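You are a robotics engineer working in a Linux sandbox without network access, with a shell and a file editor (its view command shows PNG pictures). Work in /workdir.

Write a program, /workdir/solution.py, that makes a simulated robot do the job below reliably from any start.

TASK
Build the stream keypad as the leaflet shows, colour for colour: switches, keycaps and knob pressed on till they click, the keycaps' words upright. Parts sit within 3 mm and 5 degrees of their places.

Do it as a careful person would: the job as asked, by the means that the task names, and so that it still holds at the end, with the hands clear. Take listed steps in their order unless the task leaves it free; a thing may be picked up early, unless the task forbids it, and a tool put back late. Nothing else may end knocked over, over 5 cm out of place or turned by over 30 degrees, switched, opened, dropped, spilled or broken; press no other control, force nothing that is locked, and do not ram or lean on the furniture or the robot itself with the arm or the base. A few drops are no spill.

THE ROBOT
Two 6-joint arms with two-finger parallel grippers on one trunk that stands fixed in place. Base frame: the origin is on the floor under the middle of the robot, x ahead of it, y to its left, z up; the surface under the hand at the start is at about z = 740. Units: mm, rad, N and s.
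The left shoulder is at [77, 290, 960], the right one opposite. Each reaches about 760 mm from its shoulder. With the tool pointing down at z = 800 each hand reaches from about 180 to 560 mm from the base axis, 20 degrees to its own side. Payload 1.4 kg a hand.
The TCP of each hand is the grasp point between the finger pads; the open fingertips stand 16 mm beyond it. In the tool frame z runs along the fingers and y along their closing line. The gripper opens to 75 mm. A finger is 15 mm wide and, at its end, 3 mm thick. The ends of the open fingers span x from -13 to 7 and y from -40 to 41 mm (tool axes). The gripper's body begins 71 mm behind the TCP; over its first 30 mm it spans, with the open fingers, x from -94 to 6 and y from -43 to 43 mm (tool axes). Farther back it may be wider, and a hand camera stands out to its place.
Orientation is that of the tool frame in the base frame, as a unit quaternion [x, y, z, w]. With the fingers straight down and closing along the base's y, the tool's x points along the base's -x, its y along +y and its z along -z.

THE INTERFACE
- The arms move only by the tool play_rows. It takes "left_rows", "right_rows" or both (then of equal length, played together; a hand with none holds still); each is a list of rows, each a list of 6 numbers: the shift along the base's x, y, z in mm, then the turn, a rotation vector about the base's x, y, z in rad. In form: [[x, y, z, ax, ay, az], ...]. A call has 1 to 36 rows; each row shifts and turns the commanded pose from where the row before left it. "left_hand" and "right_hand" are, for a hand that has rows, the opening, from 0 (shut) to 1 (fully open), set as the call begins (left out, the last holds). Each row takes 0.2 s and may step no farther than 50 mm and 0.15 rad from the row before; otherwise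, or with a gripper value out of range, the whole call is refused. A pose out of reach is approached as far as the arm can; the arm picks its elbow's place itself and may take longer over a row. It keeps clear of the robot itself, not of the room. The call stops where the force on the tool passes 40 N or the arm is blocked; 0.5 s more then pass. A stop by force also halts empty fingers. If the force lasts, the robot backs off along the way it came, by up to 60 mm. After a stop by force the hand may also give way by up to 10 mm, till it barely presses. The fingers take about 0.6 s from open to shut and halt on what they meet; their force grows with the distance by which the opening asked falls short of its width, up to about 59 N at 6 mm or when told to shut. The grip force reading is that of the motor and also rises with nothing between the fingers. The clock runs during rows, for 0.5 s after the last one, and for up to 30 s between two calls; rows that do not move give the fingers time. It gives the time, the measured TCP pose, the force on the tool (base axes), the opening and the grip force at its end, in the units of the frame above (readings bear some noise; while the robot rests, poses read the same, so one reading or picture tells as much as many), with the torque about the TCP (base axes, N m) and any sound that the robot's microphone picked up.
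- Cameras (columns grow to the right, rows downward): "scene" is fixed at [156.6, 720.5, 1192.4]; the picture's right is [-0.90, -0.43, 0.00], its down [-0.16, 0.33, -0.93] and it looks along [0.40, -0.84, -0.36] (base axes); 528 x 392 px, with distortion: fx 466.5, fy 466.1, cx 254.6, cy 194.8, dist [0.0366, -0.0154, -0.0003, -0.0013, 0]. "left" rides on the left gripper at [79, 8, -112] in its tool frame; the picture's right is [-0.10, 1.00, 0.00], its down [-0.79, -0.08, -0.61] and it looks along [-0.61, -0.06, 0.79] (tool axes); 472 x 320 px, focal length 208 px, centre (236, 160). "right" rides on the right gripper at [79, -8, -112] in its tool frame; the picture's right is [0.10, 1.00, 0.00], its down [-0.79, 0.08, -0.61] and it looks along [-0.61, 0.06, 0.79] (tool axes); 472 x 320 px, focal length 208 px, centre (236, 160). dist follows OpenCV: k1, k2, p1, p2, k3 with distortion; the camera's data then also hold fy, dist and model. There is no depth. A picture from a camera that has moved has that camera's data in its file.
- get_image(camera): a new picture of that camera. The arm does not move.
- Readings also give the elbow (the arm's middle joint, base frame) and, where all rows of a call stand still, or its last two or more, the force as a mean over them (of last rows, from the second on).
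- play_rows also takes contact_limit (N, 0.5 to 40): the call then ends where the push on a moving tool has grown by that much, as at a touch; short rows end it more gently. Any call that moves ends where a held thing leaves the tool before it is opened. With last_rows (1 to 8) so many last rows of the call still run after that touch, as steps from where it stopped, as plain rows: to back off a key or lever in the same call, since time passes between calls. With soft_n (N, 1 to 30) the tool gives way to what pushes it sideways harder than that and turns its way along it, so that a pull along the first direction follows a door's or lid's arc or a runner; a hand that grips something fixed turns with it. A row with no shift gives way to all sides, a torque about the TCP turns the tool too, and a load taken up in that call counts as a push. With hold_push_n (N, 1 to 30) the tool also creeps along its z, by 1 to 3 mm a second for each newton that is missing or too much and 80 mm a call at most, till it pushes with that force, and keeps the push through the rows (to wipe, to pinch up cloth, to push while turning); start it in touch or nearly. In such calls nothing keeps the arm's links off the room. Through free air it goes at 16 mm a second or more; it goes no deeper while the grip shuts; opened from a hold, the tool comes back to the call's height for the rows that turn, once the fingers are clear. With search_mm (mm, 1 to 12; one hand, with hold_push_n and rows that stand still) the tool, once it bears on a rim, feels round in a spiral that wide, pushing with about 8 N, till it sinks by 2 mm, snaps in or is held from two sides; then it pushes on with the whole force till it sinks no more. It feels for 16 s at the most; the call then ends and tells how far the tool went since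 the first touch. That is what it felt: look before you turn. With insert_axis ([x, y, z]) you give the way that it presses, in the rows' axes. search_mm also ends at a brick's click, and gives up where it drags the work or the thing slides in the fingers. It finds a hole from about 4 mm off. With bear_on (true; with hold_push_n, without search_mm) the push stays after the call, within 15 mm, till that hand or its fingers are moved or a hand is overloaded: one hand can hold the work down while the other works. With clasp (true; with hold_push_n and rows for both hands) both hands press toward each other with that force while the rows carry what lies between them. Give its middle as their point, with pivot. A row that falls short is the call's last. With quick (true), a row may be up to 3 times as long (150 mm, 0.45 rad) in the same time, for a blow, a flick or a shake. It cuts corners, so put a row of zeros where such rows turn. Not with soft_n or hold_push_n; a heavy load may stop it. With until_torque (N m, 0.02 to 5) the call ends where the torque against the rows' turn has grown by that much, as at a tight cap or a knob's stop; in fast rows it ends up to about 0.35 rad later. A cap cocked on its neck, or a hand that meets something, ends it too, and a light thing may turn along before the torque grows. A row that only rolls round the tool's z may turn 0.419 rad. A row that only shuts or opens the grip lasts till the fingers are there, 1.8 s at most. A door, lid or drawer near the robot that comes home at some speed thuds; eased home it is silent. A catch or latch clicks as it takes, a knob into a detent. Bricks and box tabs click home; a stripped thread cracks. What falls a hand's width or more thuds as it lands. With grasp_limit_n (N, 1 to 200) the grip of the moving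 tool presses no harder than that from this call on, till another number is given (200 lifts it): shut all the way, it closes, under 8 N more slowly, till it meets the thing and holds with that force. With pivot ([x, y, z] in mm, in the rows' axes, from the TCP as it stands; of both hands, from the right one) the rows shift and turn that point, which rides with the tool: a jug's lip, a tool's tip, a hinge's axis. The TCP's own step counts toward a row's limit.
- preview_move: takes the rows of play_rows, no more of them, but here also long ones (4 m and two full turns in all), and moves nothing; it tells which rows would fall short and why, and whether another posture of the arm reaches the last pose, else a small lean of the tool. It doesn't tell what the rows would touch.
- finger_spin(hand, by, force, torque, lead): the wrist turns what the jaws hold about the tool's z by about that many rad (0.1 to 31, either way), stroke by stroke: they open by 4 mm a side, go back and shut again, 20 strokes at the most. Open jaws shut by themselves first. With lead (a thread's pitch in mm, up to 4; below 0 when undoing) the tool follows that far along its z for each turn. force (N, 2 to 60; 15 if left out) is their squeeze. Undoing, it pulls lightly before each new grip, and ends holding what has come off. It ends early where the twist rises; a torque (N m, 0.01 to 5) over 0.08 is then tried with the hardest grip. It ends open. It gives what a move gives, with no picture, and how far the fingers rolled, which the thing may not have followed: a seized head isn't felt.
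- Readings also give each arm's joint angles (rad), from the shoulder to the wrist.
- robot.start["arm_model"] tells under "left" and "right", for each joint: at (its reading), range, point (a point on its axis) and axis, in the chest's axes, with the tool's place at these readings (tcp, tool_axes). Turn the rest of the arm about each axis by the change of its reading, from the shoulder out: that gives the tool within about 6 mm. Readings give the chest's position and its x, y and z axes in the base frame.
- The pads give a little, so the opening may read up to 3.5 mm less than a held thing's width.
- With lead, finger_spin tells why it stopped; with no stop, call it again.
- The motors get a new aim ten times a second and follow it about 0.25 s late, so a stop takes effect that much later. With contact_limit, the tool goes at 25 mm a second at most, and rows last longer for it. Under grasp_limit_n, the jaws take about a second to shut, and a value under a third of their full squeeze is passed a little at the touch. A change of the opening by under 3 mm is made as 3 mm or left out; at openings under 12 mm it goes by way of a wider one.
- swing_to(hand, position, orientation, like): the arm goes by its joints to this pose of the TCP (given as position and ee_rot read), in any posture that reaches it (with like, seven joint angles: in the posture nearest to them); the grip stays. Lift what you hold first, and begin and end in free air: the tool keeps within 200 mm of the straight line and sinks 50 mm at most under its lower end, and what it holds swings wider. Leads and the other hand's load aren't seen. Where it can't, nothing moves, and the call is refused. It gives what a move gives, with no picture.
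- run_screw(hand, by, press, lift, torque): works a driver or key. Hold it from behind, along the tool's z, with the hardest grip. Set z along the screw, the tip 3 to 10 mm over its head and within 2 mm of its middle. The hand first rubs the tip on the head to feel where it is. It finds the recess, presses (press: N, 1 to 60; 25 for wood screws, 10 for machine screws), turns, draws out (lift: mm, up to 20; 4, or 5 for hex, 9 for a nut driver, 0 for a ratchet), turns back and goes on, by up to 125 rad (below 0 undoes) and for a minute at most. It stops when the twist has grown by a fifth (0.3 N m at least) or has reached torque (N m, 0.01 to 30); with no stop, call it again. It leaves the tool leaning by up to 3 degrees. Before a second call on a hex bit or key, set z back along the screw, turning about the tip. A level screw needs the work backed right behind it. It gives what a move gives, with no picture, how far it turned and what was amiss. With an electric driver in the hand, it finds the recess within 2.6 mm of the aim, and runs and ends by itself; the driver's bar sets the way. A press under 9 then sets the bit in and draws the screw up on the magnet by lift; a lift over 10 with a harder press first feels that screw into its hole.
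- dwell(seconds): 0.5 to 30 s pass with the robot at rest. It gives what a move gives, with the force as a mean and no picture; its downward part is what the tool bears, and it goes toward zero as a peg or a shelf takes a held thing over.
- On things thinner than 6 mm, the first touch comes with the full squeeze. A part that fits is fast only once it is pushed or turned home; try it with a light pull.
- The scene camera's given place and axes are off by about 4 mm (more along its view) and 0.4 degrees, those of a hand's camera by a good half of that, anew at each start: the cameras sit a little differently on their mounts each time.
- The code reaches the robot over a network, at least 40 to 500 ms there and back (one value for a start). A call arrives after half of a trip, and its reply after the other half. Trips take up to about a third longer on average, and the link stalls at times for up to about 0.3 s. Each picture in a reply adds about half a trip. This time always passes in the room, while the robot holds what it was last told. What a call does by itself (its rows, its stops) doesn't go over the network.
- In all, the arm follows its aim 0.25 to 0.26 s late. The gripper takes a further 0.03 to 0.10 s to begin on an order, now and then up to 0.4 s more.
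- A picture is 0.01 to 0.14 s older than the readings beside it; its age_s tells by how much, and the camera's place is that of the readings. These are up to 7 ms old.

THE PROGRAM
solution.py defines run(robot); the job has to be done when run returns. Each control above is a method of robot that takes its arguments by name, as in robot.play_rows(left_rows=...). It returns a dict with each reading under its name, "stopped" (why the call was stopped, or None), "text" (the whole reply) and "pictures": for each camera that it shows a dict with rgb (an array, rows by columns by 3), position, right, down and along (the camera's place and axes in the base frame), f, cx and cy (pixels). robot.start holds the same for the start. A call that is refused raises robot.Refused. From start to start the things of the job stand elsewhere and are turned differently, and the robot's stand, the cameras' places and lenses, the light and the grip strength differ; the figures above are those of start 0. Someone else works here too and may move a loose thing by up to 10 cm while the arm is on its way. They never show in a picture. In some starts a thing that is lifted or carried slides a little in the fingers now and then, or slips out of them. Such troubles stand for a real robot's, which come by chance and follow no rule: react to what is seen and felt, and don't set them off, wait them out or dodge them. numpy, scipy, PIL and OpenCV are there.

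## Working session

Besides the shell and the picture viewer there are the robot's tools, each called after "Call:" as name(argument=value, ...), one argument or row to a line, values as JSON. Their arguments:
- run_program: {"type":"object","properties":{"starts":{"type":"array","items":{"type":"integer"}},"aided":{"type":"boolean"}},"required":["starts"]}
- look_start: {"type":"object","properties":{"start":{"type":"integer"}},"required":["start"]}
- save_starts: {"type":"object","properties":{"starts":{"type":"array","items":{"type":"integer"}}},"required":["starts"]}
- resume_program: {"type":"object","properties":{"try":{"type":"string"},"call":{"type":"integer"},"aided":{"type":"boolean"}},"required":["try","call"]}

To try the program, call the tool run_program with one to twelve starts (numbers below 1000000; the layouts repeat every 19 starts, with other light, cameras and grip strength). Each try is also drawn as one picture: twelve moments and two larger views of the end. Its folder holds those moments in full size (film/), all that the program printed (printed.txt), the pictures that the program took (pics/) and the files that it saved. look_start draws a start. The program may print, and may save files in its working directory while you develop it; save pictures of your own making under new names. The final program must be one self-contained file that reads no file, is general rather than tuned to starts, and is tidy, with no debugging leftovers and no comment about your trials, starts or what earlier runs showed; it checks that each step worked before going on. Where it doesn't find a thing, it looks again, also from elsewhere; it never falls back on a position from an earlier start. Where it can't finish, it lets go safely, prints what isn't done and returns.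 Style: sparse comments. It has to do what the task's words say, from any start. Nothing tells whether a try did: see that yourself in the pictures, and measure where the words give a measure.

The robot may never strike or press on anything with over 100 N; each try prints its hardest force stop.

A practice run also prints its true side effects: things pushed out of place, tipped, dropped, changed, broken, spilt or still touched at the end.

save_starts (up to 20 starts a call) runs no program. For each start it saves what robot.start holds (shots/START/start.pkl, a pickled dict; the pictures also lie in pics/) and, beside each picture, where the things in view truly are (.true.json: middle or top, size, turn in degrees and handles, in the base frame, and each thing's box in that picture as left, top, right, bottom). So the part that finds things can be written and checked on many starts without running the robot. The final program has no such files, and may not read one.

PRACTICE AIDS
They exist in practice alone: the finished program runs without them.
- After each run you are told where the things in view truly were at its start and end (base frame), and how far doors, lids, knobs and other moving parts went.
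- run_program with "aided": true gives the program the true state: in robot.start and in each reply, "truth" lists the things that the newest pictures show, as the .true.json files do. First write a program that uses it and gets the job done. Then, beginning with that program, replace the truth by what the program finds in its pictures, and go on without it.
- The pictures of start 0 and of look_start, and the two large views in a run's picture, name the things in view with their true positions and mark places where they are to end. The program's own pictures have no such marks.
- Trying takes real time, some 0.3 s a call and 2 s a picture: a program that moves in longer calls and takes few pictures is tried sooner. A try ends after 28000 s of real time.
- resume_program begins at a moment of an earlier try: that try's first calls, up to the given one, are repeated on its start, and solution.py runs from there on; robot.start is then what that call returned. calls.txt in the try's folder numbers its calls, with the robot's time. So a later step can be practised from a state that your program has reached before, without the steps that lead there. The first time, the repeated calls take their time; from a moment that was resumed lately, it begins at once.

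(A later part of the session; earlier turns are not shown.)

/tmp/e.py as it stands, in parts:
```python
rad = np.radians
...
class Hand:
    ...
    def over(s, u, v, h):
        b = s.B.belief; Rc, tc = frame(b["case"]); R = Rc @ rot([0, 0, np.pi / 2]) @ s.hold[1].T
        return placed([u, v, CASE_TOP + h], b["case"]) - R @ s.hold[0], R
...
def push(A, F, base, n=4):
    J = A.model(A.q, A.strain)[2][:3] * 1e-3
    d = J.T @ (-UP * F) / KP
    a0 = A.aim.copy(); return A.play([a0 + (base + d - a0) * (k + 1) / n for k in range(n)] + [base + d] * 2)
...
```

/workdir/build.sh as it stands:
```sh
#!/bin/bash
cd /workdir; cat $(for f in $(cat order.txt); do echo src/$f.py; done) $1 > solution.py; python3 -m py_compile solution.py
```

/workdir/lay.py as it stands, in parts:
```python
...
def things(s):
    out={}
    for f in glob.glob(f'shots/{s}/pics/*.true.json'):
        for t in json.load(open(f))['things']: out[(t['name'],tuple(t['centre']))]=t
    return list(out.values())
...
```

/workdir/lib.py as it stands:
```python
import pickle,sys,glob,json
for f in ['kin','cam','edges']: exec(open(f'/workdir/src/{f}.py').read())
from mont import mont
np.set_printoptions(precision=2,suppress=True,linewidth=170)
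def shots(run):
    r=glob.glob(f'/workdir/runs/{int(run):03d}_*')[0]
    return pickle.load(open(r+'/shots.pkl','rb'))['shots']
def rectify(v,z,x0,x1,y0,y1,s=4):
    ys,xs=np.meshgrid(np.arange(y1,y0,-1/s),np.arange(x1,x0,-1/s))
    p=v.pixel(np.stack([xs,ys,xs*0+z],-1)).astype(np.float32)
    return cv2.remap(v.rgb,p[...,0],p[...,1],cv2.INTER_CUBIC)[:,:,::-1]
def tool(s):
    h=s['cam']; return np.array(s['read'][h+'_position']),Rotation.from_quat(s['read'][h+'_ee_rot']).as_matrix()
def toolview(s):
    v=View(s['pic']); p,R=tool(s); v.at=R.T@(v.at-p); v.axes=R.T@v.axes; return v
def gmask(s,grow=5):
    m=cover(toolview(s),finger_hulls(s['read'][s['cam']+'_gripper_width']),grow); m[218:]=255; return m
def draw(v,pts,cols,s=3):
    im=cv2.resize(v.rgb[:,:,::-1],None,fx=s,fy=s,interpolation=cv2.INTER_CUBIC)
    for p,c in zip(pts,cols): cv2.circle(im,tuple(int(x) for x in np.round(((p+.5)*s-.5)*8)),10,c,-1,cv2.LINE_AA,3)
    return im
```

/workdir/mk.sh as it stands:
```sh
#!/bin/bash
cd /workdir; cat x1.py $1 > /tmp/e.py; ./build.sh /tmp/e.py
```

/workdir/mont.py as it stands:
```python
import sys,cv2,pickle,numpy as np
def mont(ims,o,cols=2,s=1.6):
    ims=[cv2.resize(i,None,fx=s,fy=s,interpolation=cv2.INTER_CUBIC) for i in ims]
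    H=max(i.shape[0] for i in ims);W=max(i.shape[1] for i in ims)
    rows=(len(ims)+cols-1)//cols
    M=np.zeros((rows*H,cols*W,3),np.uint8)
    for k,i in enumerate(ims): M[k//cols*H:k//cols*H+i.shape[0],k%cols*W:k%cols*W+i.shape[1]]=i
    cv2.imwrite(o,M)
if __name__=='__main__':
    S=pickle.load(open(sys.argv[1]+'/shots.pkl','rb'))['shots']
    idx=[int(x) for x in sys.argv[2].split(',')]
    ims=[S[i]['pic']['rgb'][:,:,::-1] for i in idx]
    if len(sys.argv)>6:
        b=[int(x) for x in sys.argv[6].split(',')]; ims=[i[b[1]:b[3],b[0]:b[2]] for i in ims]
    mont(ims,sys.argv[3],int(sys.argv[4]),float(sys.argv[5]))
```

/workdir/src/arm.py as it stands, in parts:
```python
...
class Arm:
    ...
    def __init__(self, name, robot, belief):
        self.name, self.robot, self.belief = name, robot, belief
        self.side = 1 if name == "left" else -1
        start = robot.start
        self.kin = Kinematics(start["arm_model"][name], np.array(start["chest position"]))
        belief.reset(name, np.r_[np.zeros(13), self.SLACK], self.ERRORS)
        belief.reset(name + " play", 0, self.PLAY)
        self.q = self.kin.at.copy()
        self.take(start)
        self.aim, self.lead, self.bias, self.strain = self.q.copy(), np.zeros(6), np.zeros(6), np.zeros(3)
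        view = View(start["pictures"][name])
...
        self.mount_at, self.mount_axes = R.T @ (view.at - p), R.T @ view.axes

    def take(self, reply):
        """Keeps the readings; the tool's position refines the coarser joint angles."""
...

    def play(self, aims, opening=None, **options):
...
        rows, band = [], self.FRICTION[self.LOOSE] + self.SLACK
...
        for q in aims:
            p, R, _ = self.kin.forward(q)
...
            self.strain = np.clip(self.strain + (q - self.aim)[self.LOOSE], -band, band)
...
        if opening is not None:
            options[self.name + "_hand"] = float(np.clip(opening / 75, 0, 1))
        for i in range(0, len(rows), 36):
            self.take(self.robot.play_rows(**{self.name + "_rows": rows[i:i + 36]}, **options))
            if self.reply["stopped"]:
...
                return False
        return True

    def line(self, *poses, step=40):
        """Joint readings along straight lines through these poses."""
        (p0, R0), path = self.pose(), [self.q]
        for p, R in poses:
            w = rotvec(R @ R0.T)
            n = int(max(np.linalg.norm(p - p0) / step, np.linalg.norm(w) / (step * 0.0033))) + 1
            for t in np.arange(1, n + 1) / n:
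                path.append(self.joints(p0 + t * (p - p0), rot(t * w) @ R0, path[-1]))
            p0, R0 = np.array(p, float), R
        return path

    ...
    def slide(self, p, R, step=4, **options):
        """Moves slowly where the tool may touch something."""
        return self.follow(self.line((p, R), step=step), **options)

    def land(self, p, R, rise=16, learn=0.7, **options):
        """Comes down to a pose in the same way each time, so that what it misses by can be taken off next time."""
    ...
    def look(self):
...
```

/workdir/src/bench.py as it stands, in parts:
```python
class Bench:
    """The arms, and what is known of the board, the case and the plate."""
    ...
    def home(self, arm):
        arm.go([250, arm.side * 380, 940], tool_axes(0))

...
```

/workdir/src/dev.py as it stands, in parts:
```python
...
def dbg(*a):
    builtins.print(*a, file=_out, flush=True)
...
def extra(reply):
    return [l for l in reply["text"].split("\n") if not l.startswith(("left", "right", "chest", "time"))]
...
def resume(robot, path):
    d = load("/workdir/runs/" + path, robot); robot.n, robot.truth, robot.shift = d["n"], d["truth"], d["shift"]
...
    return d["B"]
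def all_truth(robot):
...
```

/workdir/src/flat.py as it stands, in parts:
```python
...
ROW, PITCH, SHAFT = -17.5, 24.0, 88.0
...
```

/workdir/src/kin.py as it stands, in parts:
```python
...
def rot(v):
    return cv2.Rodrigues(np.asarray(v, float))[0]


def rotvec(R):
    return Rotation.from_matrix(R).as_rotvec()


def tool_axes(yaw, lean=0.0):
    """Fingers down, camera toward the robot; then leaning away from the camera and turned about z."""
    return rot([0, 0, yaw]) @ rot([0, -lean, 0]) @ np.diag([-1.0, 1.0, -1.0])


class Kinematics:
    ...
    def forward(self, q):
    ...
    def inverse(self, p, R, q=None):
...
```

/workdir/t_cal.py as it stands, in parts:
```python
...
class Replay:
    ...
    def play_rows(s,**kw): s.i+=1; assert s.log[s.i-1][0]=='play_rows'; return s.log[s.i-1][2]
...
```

```bash
cd /workdir && cat runs/033_start4/out.txt | cut -c1-200; cat runs/033_start4/printed.txt | tail -20
```

```text
[ -3.  12.  18.  -3.  -4. -10.] [-0.87 -0.71 -2.26 -0.31  0.08 -0.01]
[ -1.  10.  25.  -5.  -1. -10.] [ 0.53 -0.4  -1.1  -0.06 -0.02 -0.07]
[ -2.   5.  35. -13.  -1.  -9.] [ 0.59 -0.06 -1.38 -0.17  0.15  0.07]
[-1. 12. 15.  2. -0. -9.] [-0.52 -0.94 -2.79 -0.09  0.09  0.03]
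[-1. 10. 22.  0.  2. -9.] [ 0.33 -0.07 -2.27  0.04  0.01  0.07]
[ 0.  4. 26. -7.  4. -6.] [-0.4  -0.95 -3.9  -0.1   0.45  0.18]
[ 1.  5. 30. -5.  4. -6.] [ 1.32 -0.58 -2.29  0.1   0.11  0.12]
[ 2.  4. 32. -7.  7. -9.] [ 0.99 -0.42 -2.76  0.24  0.31 -0.03]
[0, 0.04, 0, 0, 0, 0] [  9.  24. -10.  21.   5.   1.] [ 0.64 -5.87 -3.26  0.13 -0.07  0.02]
[0, 0.04, 0, 0, 0, 0] [11. 19.  1. 12.  5. -1.] [ 1.23 -6.34 -3.14  0.08  0.09 -0.17]
[0, -0.004, 0, 0, 0, 0] [11. 17.  6. 10.  8.  4.] [ 1.75 -6.   -2.75  0.12  0.11  0.17]
[0, -0.004, 0, 0, 0, 0] [10. 17.  4. 12.  5.  1.] [ 1.74 -5.85 -3.07  0.09  0.02 -0.04]
[0, 0, 0, 0, 0, 0.0004] [11. 12. 17.  1.  8. -5.] [ 2.08 -5.57 -2.53  0.22  0.25 -0.33]
[0, 0, 0, 0, 0, 0.0004] [11. 13. 16. -1.  8. -7.] [ 1.74 -5.73 -2.24  0.22  0.31 -0.44]
[0, 0, 0, 0, 0, -4e-05] [12. 18.  0. 12.  6. -2.] [ 1.22 -6.63 -3.68  0.09  0.15 -0.22]
[0, 0, 0, 0, 0, -4e-05] [11. 20.  1. 14.  8.  2.] [ 1.82 -6.04 -2.54  0.23 -0.01  0.04]
```

```bash
cd /workdir && python3 - <<'EOF'
s=open('src/arm.py').read()
old=s[s.index('    def play(self, aims'):s.index('    def line(self')]
new='''    def play(self, aims, opening=None, **options):
        """Sends joint aims as rows of the tool; what rounding leaves over goes into the next row."""
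        rows, band = [], self.FRICTION[self.LOOSE] + self.SLACK
        p0, R0 = self.sent
        for q in aims:
            p, R, _ = self.kin.forward(q)
            for left in range(int(max(np.linalg.norm(p - p0) / 49, np.linalg.norm(rotvec(R @ R0.T)) / 0.145)) + 1, 0, -1):
                shift, turn = np.round((p - p0) / left, 1), np.round(rotvec(R @ R0.T) / left, 3)
                rows.append([*shift.tolist(), *turn.tolist()])
                p0, R0 = p0 + shift, rot(turn) @ R0
            self.strain = np.clip(self.strain + (q - self.aim)[self.LOOSE], -band, band)
            self.aim = q
        self.sent = p0, R0
        if opening is not None:
            options[self.name + "_hand"] = float(np.clip(opening / 75, 0, 1))
        for i in range(0, len(rows), 36):
            self.take(self.robot.play_rows(**{self.name + "_rows": rows[i:i + 36]}, **options))
            if self.reply["stopped"]:
                self.aim, self.lead, self.sent = self.q.copy(), np.zeros(6), self.kin.forward(self.q)[:2]
                return False
        return True

'''
s=s.replace(old,new)
s=s.replace('''        p, R, _ = self.kin.forward(self.q)
        self.mount_at''','''        p, R = self.sent = self.kin.forward(self.q)[:2]
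        self.mount_at''')
open('src/arm.py','w').write(s)
s=open('src/dev.py').read()
s=s.replace('''d["shift"]; return d["B"]''','''d["shift"]
    for a in d["B"].arms:
        if not hasattr(a, "sent"): a.sent = a.kin.forward(a.aim)[:2]
    return d["B"]''')
open('src/dev.py','w').write(s)
EOF
cat > e15.py <<'EOF'
def main(robot):
    Bench.things = things
    B = resume(robot, "032_start4/ck_knob.pkl"); H = B.H; A = H.A; u = SHAFT
    for i in range(3): A.land(*H.over(u, 0, 19), learn=0.5); H.look(u, "hover")
    for du, dv in ((0, 2), (0, 1), (0, 0), (0, -1), (0, -2), (2, 0), (1, 0), (-1, 0), (-2, 0), (0, 0), (0, 0), (0, 0), (0, 0)):
        A.land(*H.over(u + du, dv, 9), learn=0, rise=18); H.look(u, "%d,%d" % (du, dv))
    A.slide(*H.over(u, 0, 0)); H.look(u, "down")
    base = A.aim.copy()
    for F in (3, 6, 9, 12, 15, 18, 21):
        push(A, F, base); H.look(u, "F%d" % F)
        if extra(A.reply): break
EOF
./mk.sh e15.py
```

```text
(no output)
```

Call:
resume_program(
  try="032_start4",
  call=188,
  aided=true,
)

```text
start 4: the program ran to its end; ended at 321 s after 44 calls; force stops 0; side effects: keypad knob is still touched; picture: runs/034_start4/film.png
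truly, at the start (base frame, mm): keypad case middle [527.0, 30.0, 766.0], turned -90.0 degrees; switch plate middle [617.0, 30.0, 759.0], turned -90.0 degrees; keypad switch middle [439.0, -204.0, 757.0], turned -138.0 degrees; stream keycap middle [267.0, 13.0, 745.0], turned -77.0 degrees; keypad switch middle [349.0, 193.0, 748.0], turned 176.0 degrees; stream keycap middle [367.0, -178.0, 754.0], turned -142.0 degrees; keypad switch middle [292.0, 58.0, 748.0], turned 21.0 degrees; stream keycap middle [383.0, 257.0, 754.0], turned 34.0 degrees; keypad switch middle [271.0, -122.0, 748.0], turned -12.0 degrees; stream keycap middle [377.0, -222.0, 754.0], turned -45.0 degrees; keypad switch middle [484.0, 234.0, 757.0], turned -130.0 degrees; stream keycap middle [306.0, 131.0, 745.0], turned 69.0 degrees; keypad switch middle [309.0, -56.0, 748.0], turned -164.0 degrees; stream keycap middle [262.0, 151.0, 745.0], turned 0.0 degrees; volume knob middle [482.0, -189.0, 757.0], turned -52.0 degrees; keypad work board middle [522.0, 30.0, 748.0], turned -90.0 degrees
truly, at the end (base frame, mm): keypad case middle [527.0, 30.0, 766.0], turned -90.0 degrees; switch plate middle [528.0, 47.0, 771.0], turned -90.0 degrees; stream keycap middle [267.0, 13.0, 745.0], turned -77.0 degrees; keypad switch middle [349.0, 193.0, 748.0], turned 176.0 degrees; keypad switch middle [292.0, 58.0, 748.0], turned 21.0 degrees; stream keycap middle [383.0, 257.0, 754.0], turned 34.0 degrees; keypad switch middle [271.0, -122.0, 748.0], turned -12.0 degrees; keypad switch middle [527.0, 11.0, 777.0], turned -90.0 degrees; stream keycap middle [306.0, 131.0, 745.0], turned 69.0 degrees; stream keycap middle [262.0, 151.0, 745.0], turned 0.0 degrees; volume knob middle [527.0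, -58.0, 780.0], turned -62.0 degrees; keypad work board middle [522.0, 30.0, 748.0], turned -90.0 degrees; keypad leaflet middle [808.0, 10.0, 873.0], turned -92.0 degrees; teal t-shirt middle [552.0, 470.0, 751.0], its own corners (two of the hem, then the upper outer ends) [[395.0, 424.0, 749.0], [395.0, 516.0, 750.0], [497.0, 570.0, 750.0], [497.0, 369.0, 750.0]], the middle of its top edge [369.0, 470.0, 742.0], 28% lying open
```

```bash
cd /workdir && d=$(ls -d runs/* | tail -1); echo $d; cat $d/out.txt | cut -c1-200; cat $d/printed.txt | tail -20
```

```text
runs/034_start4
hover    off [-0.14 -0.24 17.9 ] [-0.2 -0.  -0. ] (154, 131) F [0.8 0.  1.3] w 21.2 ([527.0, -58.0, 795.0], -63.0, 0, [786.0, 804.0]) [] 
hover    off [ 0.44 -0.32 19.03] [-0.2 -0.2  0. ] (154, 127) F [-1.   0.6  1.5] w 21.2 ([527.0, -59.0, 796.0], -63.0, 0, [788.0, 805.0]) [] 
hover    off [-0.17 -0.6  18.62] [-0.1 -0.2  0.1] (155, 131) F [-0.1  0.1  0.9] w 21.2 ([527.0, -58.0, 796.0], -63.0, 0, [787.0, 804.0]) [] 
0,2      off [ 0.42  2.01 14.11] [0.2 0.1 0.1] (151, 126) F [1.  1.3 6.6] w 21.2 ([529.0, -59.0, 791.0], -62.0, 0, [783.0, 800.0]) [] 
0,1      off [ 0.11  0.55 12.56] [-0.2  0.1  0.1] (151, 123) F [-1.2 -0.1  5.4] w 21.2 ([528.0, -59.0, 790.0], -62.0, 0, [781.0, 798.0]) [] 
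0,0      off [-0.04  0.7  12.62] [ 0.4  0.2 -0. ] (151, 124) F [-0.1  0.   5.6] w 21.2 ([528.0, -58.0, 790.0], -63.0, 1, [781.0, 798.0]) [] 
0,-1     off [-0.15  0.17 12.03] [ 0.3  0.2 -0.2] (150, 121) F [-0.3  0.4  4.4] w 21.2 ([527.0, -58.0, 789.0], -63.0, 1, [781.0, 798.0]) [] 
0,-2     off [ 1.19 -3.05 14.07] [ 0.   0.  -0.1] (152, 125) F [1.3 0.8 6.7] w 21.2 ([524.0, -60.0, 791.0], -63.0, 1, [783.0, 800.0]) [] 
2,0      off [ 3.02 -1.11 14.02] [ 0.  -0.1  0.1] (150, 121) F [0.7 1.  6.8] w 21.2 ([526.0, -61.0, 791.0], -62.0, 1, [783.0, 800.0]) [] 
1,0      off [-0.07 -0.03  8.78] [0.3 0.5 0.1] (148, 126) F [-0.7  0.7  1.1] w 21.2 ([527.0, -58.0, 786.0], -62.0, 1, [777.0, 795.0]) [] 
-1,0     off [-0.17 -0.13  7.2 ] [ 0.1 -0.  -0.3] (144, 123) F [0.  0.1 1.3] w 21.2 ([527.0, -58.0, 785.0], -63.0, 1, [776.0, 793.0]) [] 
-2,0     off [-0.43 -0.07 10.92] [ 0.2 -0.1  0.1] (149, 123) F [0.6 0.2 1.7] w 21.2 ([527.0, -58.0, 788.0], -62.0, 1, [779.0, 796.0]) [] 
0,0      off [-0.27 -0.03  9.52] [ 0.3  0.3 -0. ] (149, 126) F [0.  1.5 1.4] w 21.2 ([527.0, -58.0, 787.0], -62.0, 1, [778.0, 796.0]) [] 
0,0      off [-0.2   0.11 11.98] [0.3 0.4 0.1] (149, 118) F [-0.8  0.6  3.5] w 21.2 ([527.0, -58.0, 789.0], -62.0, 2, [781.0, 798.0]) [] 
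0,0      off [-0.2   0.16 11.98] [ 0.1  0.4 -0. ] (149, 124) F [-0.6 -0.7  3.6] w 21.2 ([528.0, -58.0, 789.0], -62.0, 1, [781.0, 798.0]) [] 
0,0      off [-0.1  -0.29  9.16] [ 0.2  0.4 -0. ] (148, 128) F [-0.5 -0.4  1. ] w 21.2 ([527.0, -58.0, 787.0], -62.0, 2, [778.0, 795.0]) [] 
down     off [-0.28 -0.02  3.27] [0.1 0.2 0. ] (143, 120) F [-2.  -0.7  2.7] w 21.2 ([527.0, -58.0, 781.0], -62.0, 1, [772.0, 790.0]) [] 
F3       off [-0.3   0.    3.15] [0.1 0.1 0.2] (141, 114) F [-4.5 -2.6  4.8] w 21.2 ([527.0, -58.0, 781.0], -62.0, 1, [772.0, 790.0]) [] 
F6       off [-0.27 -0.    3.06] [ 0.1 -0.   0.3] (142, 118) F [-3.6 -1.8  7.6] w 21.2 ([527.0, -58.0, 781.0], -62.0, 1, [772.0, 789.0]) [] 
F9       off [-0.29 -0.    2.98] [ 0.2 -0.   0.3] (142, 117) F [-1.1 -0.4 10.4] w 21.2 ([527.0, -58.0, 780.0], -62.0, 1, [772.0, 789.0]) [] 
F12      off [-0.31  0.01  2.88] [ 0.  -0.2  0.3] (141, 119) F [-3.9 -2.1 13.3] w 21.2 ([527.0, -58.0, 780.0], -62.0, 1, [772.0, 789.0]) [] 
F15      off [-0.28 -0.18  1.99] [ 0.  -0.3  0.3] (140, 124) F [-2.9 -1.5 17.4] w 21.2 ([527.0, -58.0, 780.0], -62.0, 1, [771.0, 788.0]) ['heard: snap'] 
```

```bash
cd /workdir && cat lay.py | head -30; cat > t3.py <<'EOF'
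import numpy as np, cv2, io, contextlib
with contextlib.redirect_stdout(io.StringIO()):
    from lay import things
from mont import mont
ims=[]
for s in range(19):
    im=np.full((330,420,3),255,np.uint8); P=lambda x,y:(int((500-y)*.5),int((830-x)*.5))
    for t in things(s):
        x,y,_=t['centre']; a,b=np.array(t['size'][:2])/2; w=np.radians(t['yaw']); R=np.array([[np.cos(w),-np.sin(w)],[np.sin(w),np.cos(w)]])
        pts=np.array([P(*(R@[i*a,j*b]+[x,y])) for i,j in((1,1),(1,-1),(-1,-1),(-1,1))])
        c={'keypad switch':(0,0,255),'stream keycap':(255,0,0),'volume knob':(0,160,0),'switch plate':(0,180,220)}.get(t['name'],(0,0,0))
        cv2.polylines(im,[pts],True,c,1)
        if t['tilt']>3: cv2.circle(im,P(x,y),9,(255,0,255),1)
        if t['name']=='keypad case': cv2.circle(im,P(*(R@[88,0]+[x,y])),2,c,1)
    cv2.line(im,P(170,0),P(830,0),(200,200,200),1); cv2.putText(im,str(s),(5,320),0,.7,(0,0,0),2); ims.append(im)
mont(ims,'v/a.png',4,1)
EOF
python3 t3.py
```

```text
from lib import *
def things(s):
    out={}
    for f in glob.glob(f'shots/{s}/pics/*.true.json'):
        for t in json.load(open(f))['things']: out[(t['name'],tuple(t['centre']))]=t
    return list(out.values())
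if __name__=='__main__':
  for s in range(19):
    T=things(s); st=pickle.load(open(f'shots/{s}/start.pkl','rb'))
    g=lambda n:[t for t in T if t['name']==n]
    c=g('keypad case')[0]; p=g('switch plate')[0]; b=(g('keypad work board')+[c])[0]
    best=None
    for name,sd in (('left',1),('right',-1)):
        K=Kinematics(st['arm_model'][name],np.array(st['chest position']))
        res=[]
        for off,yaw in ((0,0),(76,0),(76,15)):
            ok=None
            for lean in range(0,70,2):
                R=tool_axes(-sd*np.radians(yaw),np.radians(lean))
                tip=np.array([p['centre'][0],p['centre'][1]+sd*off,757.])
                q,m=K.inverse(tip-R@[5.9,0,14.1],R)
                if m<0.5: ok=lean;break
            res.append(ok)
        if best is None or (res[1] or 99)<(best[1][1] or 99): best=(name,res)
    print(s,'board',b['centre'][:2],b['yaw'],'case',c['centre'][:2],c['yaw'],'plate',p['centre'][:2],p['yaw'],best,len(T))Traceback (most recent call last):
  File "/workdir/t3.py", line 9, in <module>
    x,y,_=t['centre']; a,b=np.array(t['size'][:2])/2; w=np.radians(t['yaw']); R=np.array([[np.cos(w),-np.sin(w)],[np.sin(w),np.cos(w)]])
                                    ~^^^^^^^^
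KeyError: 'size'
```

View /workdir/v/a.png

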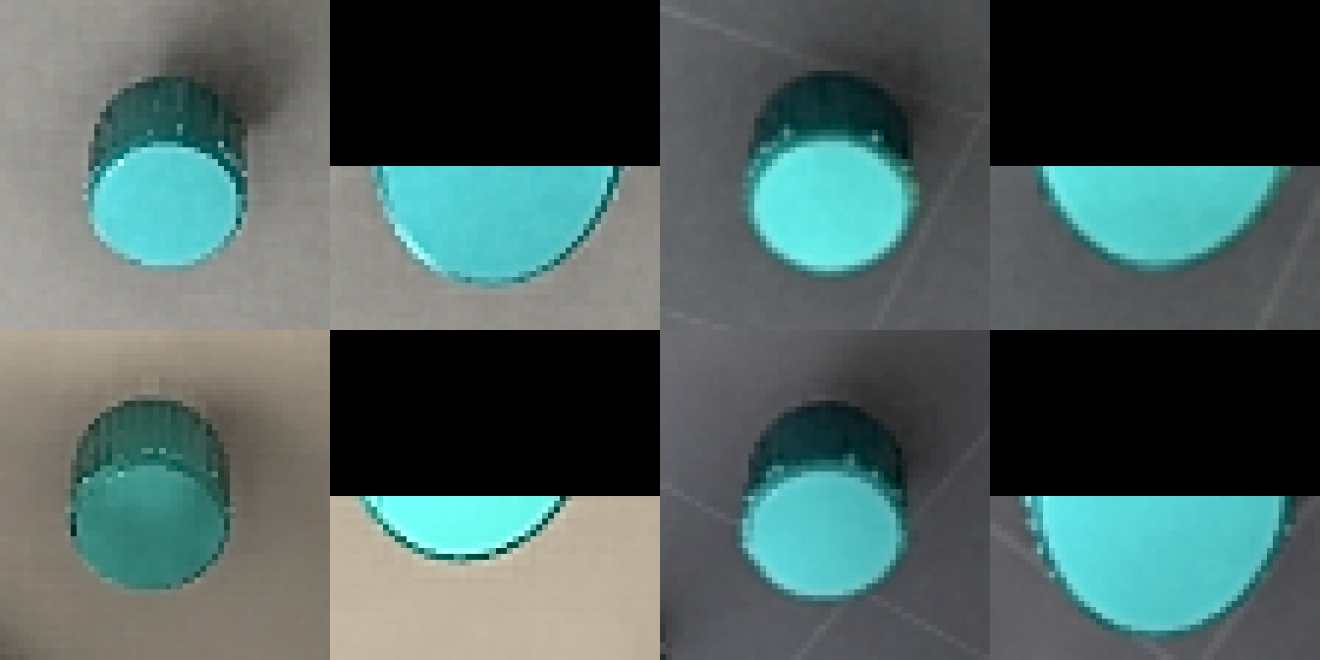

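```bash
cd /workdir && sed -i "s/    for t in things(s):/    for t in things(s):\n        if 'size' not in t or 'yaw' not in t: continue/" t3.py && python3 t3.py
```

```text
(no output)
```

View /workdir/v/a.png

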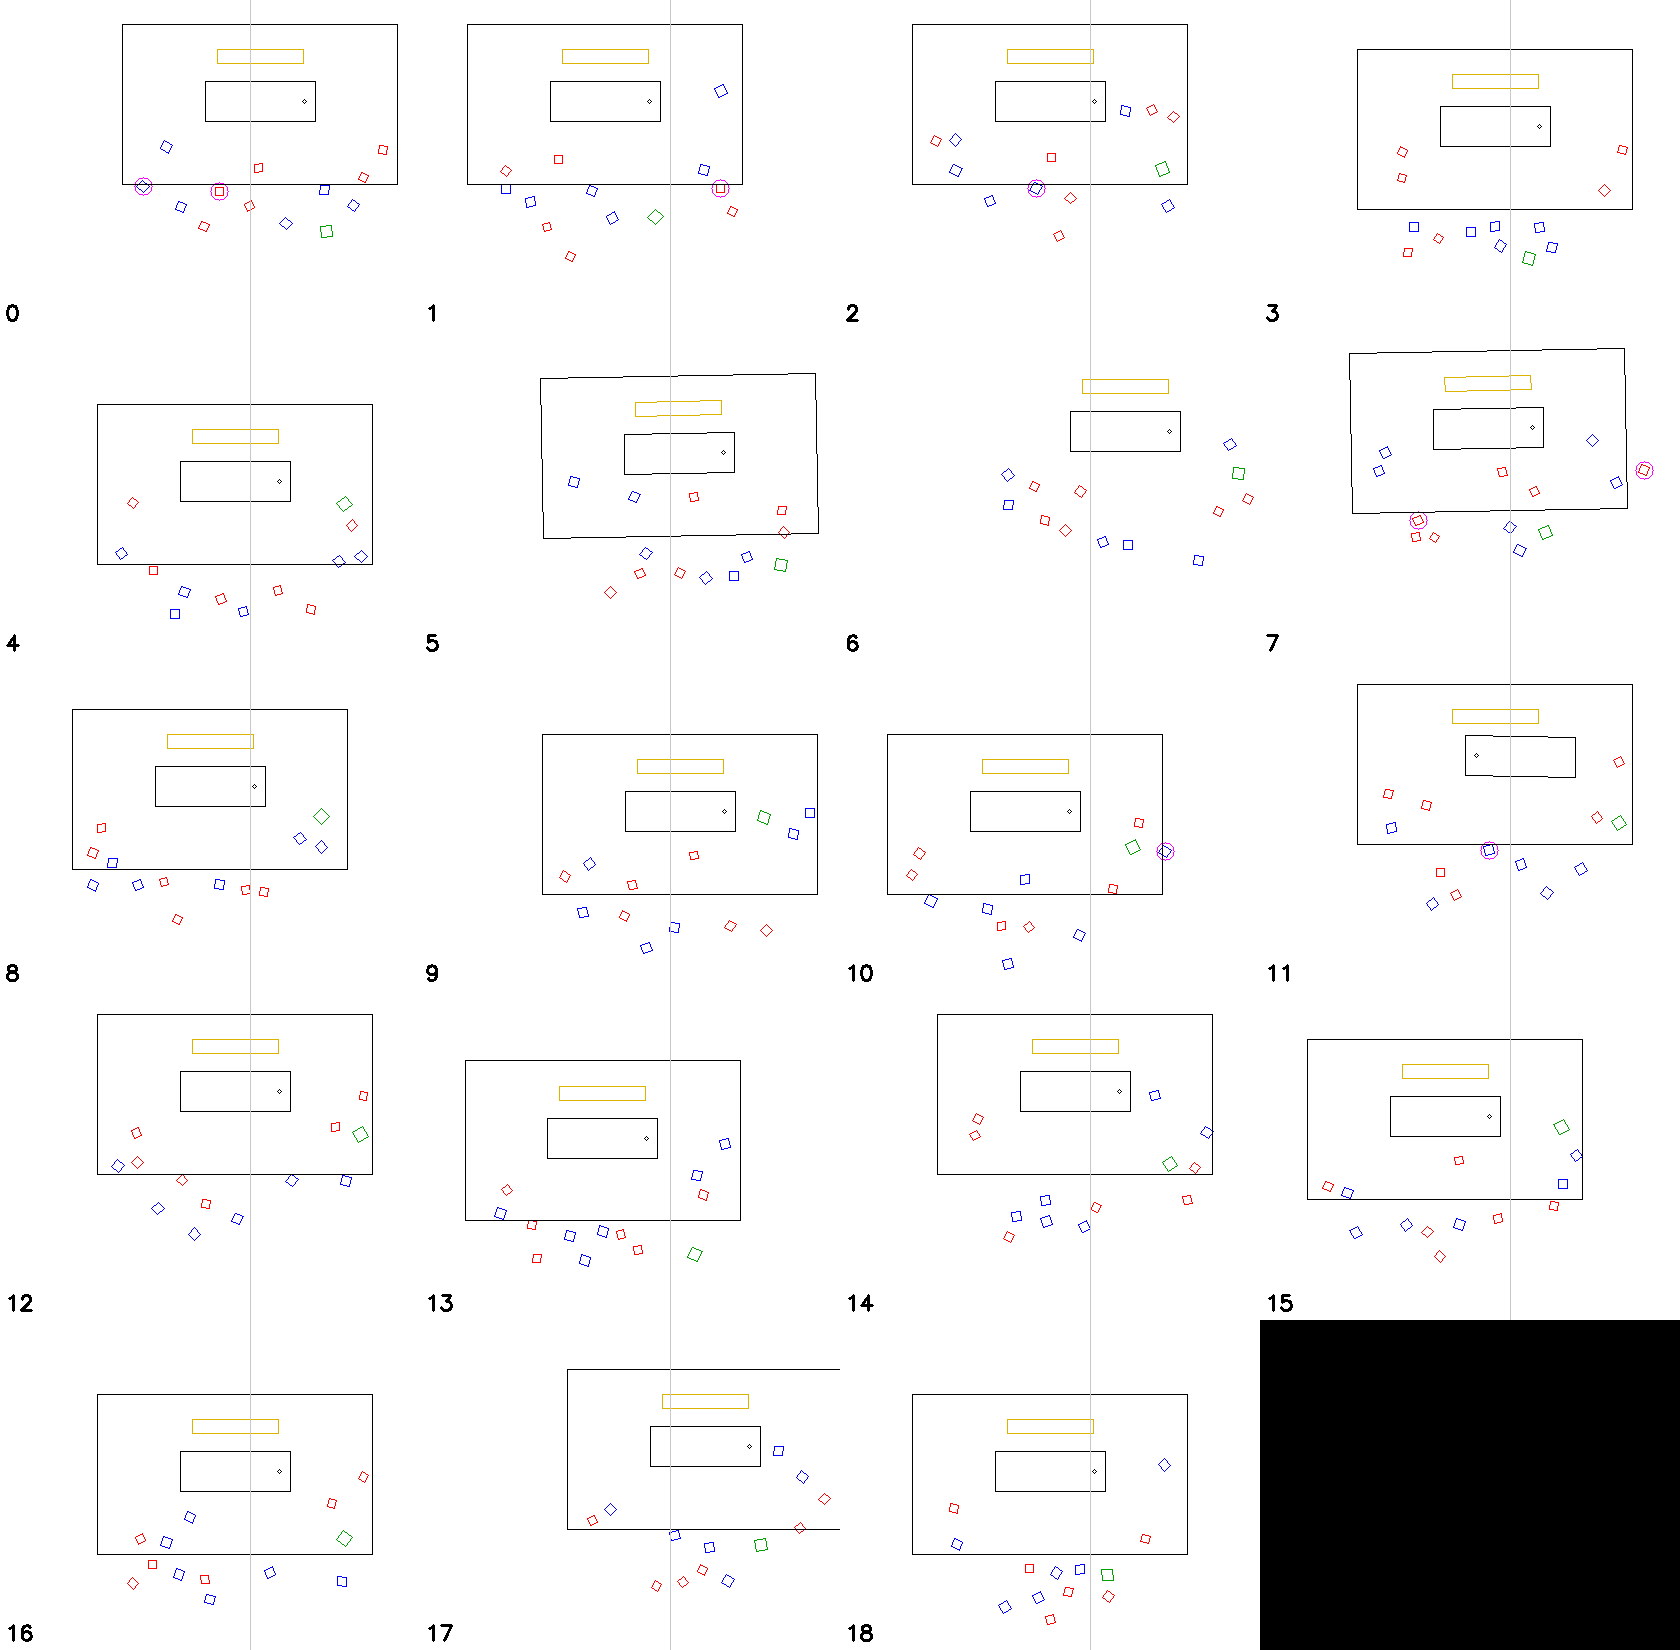

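```bash
cd /workdir && cat > e16.py <<'EOF'
def main(robot):
    B = Bench(robot); A = B.arms[0]
    dbg(A.kin.lo, A.kin.hi, A.kin.at, A.kin.point, A.kin.axis)
    B.home(B.arms[1])
    p0, R0 = A.sent
    for x, y in ((220, 0), (260, 0), (220, 100), (220, 160), (260, 160), (300, 0), (220, 260), (300, -150), (400, -200)):
        out = []
        for yaw in (-90, -45, 0, 45):
            for lean in (-25, 0, 20, 45):
                R = tool_axes(rad(yaw), rad(lean)); p = np.array([x, y, 760.0])
                q = A.kin.at.copy(); q[0] = -np.arctan2(y - 300, x - 60); q[5] = 0; q, m = A.kin.inverse(p, R, q)
                if m > 0.5: out.append("-"); continue
                r = robot.preview_move(left_rows=[[*(p - p0), *rotvec(R @ R0.T)]]); t = r["text"]
                t = " ".join(extra(r))
                out.append("ok" if "short" not in t or "no row" in t.lower() else "X")
                if x == 220 and y == 0: dbg(yaw, lean, q, t[:300])
        dbg(x, y, out)
EOF
./mk.sh e16.py
```

```text
(no output)
```

Call:
run_program(
  starts=[4],
  aided=true,
)

```text
start 4: the program ran to its end; ended at 10 s after 119 calls; force stops 0; side effects: none; picture: runs/035_start4/film.png
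truly, at the start (base frame, mm): keypad case middle [527.0, 30.0, 766.0], turned -90.0 degrees; switch plate middle [617.0, 30.0, 759.0], turned -90.0 degrees; keypad switch middle [439.0, -204.0, 757.0], turned -138.0 degrees; stream keycap middle [267.0, 13.0, 745.0], turned -77.0 degrees; keypad switch middle [349.0, 193.0, 748.0], turned 176.0 degrees; stream keycap middle [367.0, -178.0, 754.0], turned -142.0 degrees; keypad switch middle [292.0, 58.0, 748.0], turned 21.0 degrees; stream keycap middle [383.0, 257.0, 754.0], turned 34.0 degrees; keypad switch middle [271.0, -122.0, 748.0], turned -12.0 degrees; stream keycap middle [377.0, -222.0, 754.0], turned -45.0 degrees; keypad switch middle [484.0, 234.0, 757.0], turned -130.0 degrees; stream keycap middle [306.0, 131.0, 745.0], turned 69.0 degrees; keypad switch middle [309.0, -56.0, 748.0], turned -164.0 degrees; stream keycap middle [262.0, 151.0, 745.0], turned 0.0 degrees; volume knob middle [482.0, -189.0, 757.0], turned -52.0 degrees; keypad work board middle [522.0, 30.0, 748.0], turned -90.0 degrees
truly, at the end (base frame, mm): keypad case middle [527.0, 30.0, 766.0], turned -90.0 degrees; switch plate middle [617.0, 30.0, 759.0], turned -90.0 degrees; keypad switch middle [439.0, -204.0, 757.0], turned -138.0 degrees; stream keycap middle [267.0, 13.0, 745.0], turned -77.0 degrees; keypad switch middle [349.0, 193.0, 748.0], turned 176.0 degrees; stream keycap middle [367.0, -178.0, 754.0], turned -142.0 degrees; keypad switch middle [292.0, 58.0, 748.0], turned 21.0 degrees; stream keycap middle [383.0, 257.0, 754.0], turned 34.0 degrees; keypad switch middle [271.0, -122.0, 748.0], turned -12.0 degrees; stream keycap middle [377.0, -222.0, 754.0], turned -45.0 degrees; keypad switch middle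 [484.0, 234.0, 757.0], turned -130.0 degrees; stream keycap middle [306.0, 131.0, 745.0], turned 69.0 degrees; keypad switch middle [309.0, -56.0, 748.0], turned -164.0 degrees; stream keycap middle [262.0, 151.0, 745.0], turned 0.0 degrees; volume knob middle [482.0, -189.0, 757.0], turned -52.0 degrees; keypad work board middle [522.0, 30.0, 748.0], turned -90.0 degrees
```

```bash
cd /workdir && d=$(ls -d runs/* | tail -1); echo $d; cat $d/out.txt | cut -c1-330; cat $d/printed.txt | tail -20
```

```text
runs/035_start4
[-2.58 -1.54  0.03 -1.54  0.03 -2.06] [3.02 2.06 3.05 1.54 3.11 2.06] [0.75 0.25 1.58 1.3  1.58 0.74] [[  59.9  300.1  919.2]
 [  74.5  286.4  960.1]
 [ 122.8  241.2 1215.7]
 [ 306.9   68.8 1210.5]
 [ 336.1   41.5 1136.8]
 [ 307.6   68.6 1101.2]] [[ 0.    0.   -1.  ]
 [ 0.68  0.73  0.  ]
 [ 0.68  0.73  0.  ]
 [ 0.68  0.73  0.  ]
 [ 0.73 -0.68  0.01]
 [-0.01 -0.    1.  ]]
-90 -25 [ 1.2   1.07  1.27  1.21  1.73 -0.34] 
-90 0 [ 1.14  0.69  1.83  0.62  1.57 -0.44] 
-90 20 [ 1.06  0.48  2.2   0.15  1.4  -0.49] 
-90 45 [ 0.93  0.42  2.58 -0.54  1.13 -0.49] 
-45 -25 [1.01 1.1  1.21 1.26 1.48 0.2 ] every row is in reach
-45 0 [1.05 0.7  1.81 0.63 1.57 0.26] every row is in reach
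-45 20 [1.09 0.47 2.22 0.12 1.68 0.29] 
-45 45 [ 1.18  0.42  2.64 -0.66  1.85  0.29] 
0 -25 [0.84 0.92 1.57 0.96 1.25 0.79] every row is in reach
0 0 [0.97 0.64 1.92 0.58 1.57 0.97] every row is in reach
0 20 [1.12 0.52 2.12 0.35 1.88 1.1 ] 
0 45 [1.33 0.52 2.27 0.12 2.33 1.24] 
45 -25 [0.75 0.65 2.11 0.4  1.13 1.53] every row is in reach
45 0 [0.95 0.55 2.08 0.51 1.57 1.74] every row is in reach
45 20 [1.12 0.6  1.96 0.7  1.9  1.93] 
220 0 ['ok', 'ok', 'ok', 'ok', 'ok', 'ok', 'ok', 'ok', 'ok', 'ok', 'ok', 'ok', 'ok', 'ok', 'ok', '-']
260 0 ['ok', 'ok', 'ok', 'ok', 'ok', 'ok', 'ok', 'ok', 'ok', 'ok', 'ok', 'ok', 'ok', 'ok', 'ok', '-']
220 100 ['ok', 'ok', 'ok', 'ok', 'ok', 'ok', 'ok', 'ok', 'ok', 'ok', 'ok', 'ok', 'ok', 'ok', 'ok', '-']
220 160 ['ok', 'ok', 'ok', 'ok', 'ok', 'ok', 'ok', '-', 'ok', 'ok', 'ok', 'ok', 'ok', 'ok', 'ok', 'ok']
260 160 ['ok', 'ok', 'ok', 'ok', 'ok', 'ok', 'ok', 'ok', 'ok', 'ok', 'ok', 'ok', 'ok', 'ok', 'ok', 'ok']
300 0 ['ok', 'ok', 'ok', 'ok', '-', 'ok', 'ok', 'ok', 'ok', 'ok', 'ok', 'ok', 'ok', 'ok', 'ok', 'ok']
220 260 ['ok', 'ok', 'ok', 'ok', 'ok', 'ok', 'ok', '-', 'ok', 'ok', 'ok', '-', 'ok', 'ok', 'ok', 'ok']
300 -150 ['-', '-', 'ok', 'ok', '-', '-', 'ok', 'ok', '-', 'ok', 'ok', 'ok', 'ok', 'ok', 'ok', '-']
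400 -200 ['-', '-', '-', 'ok', '-', '-', '-', 'ok', '-', '-', '-', 'ok', '-', '-', '-', '-']
```

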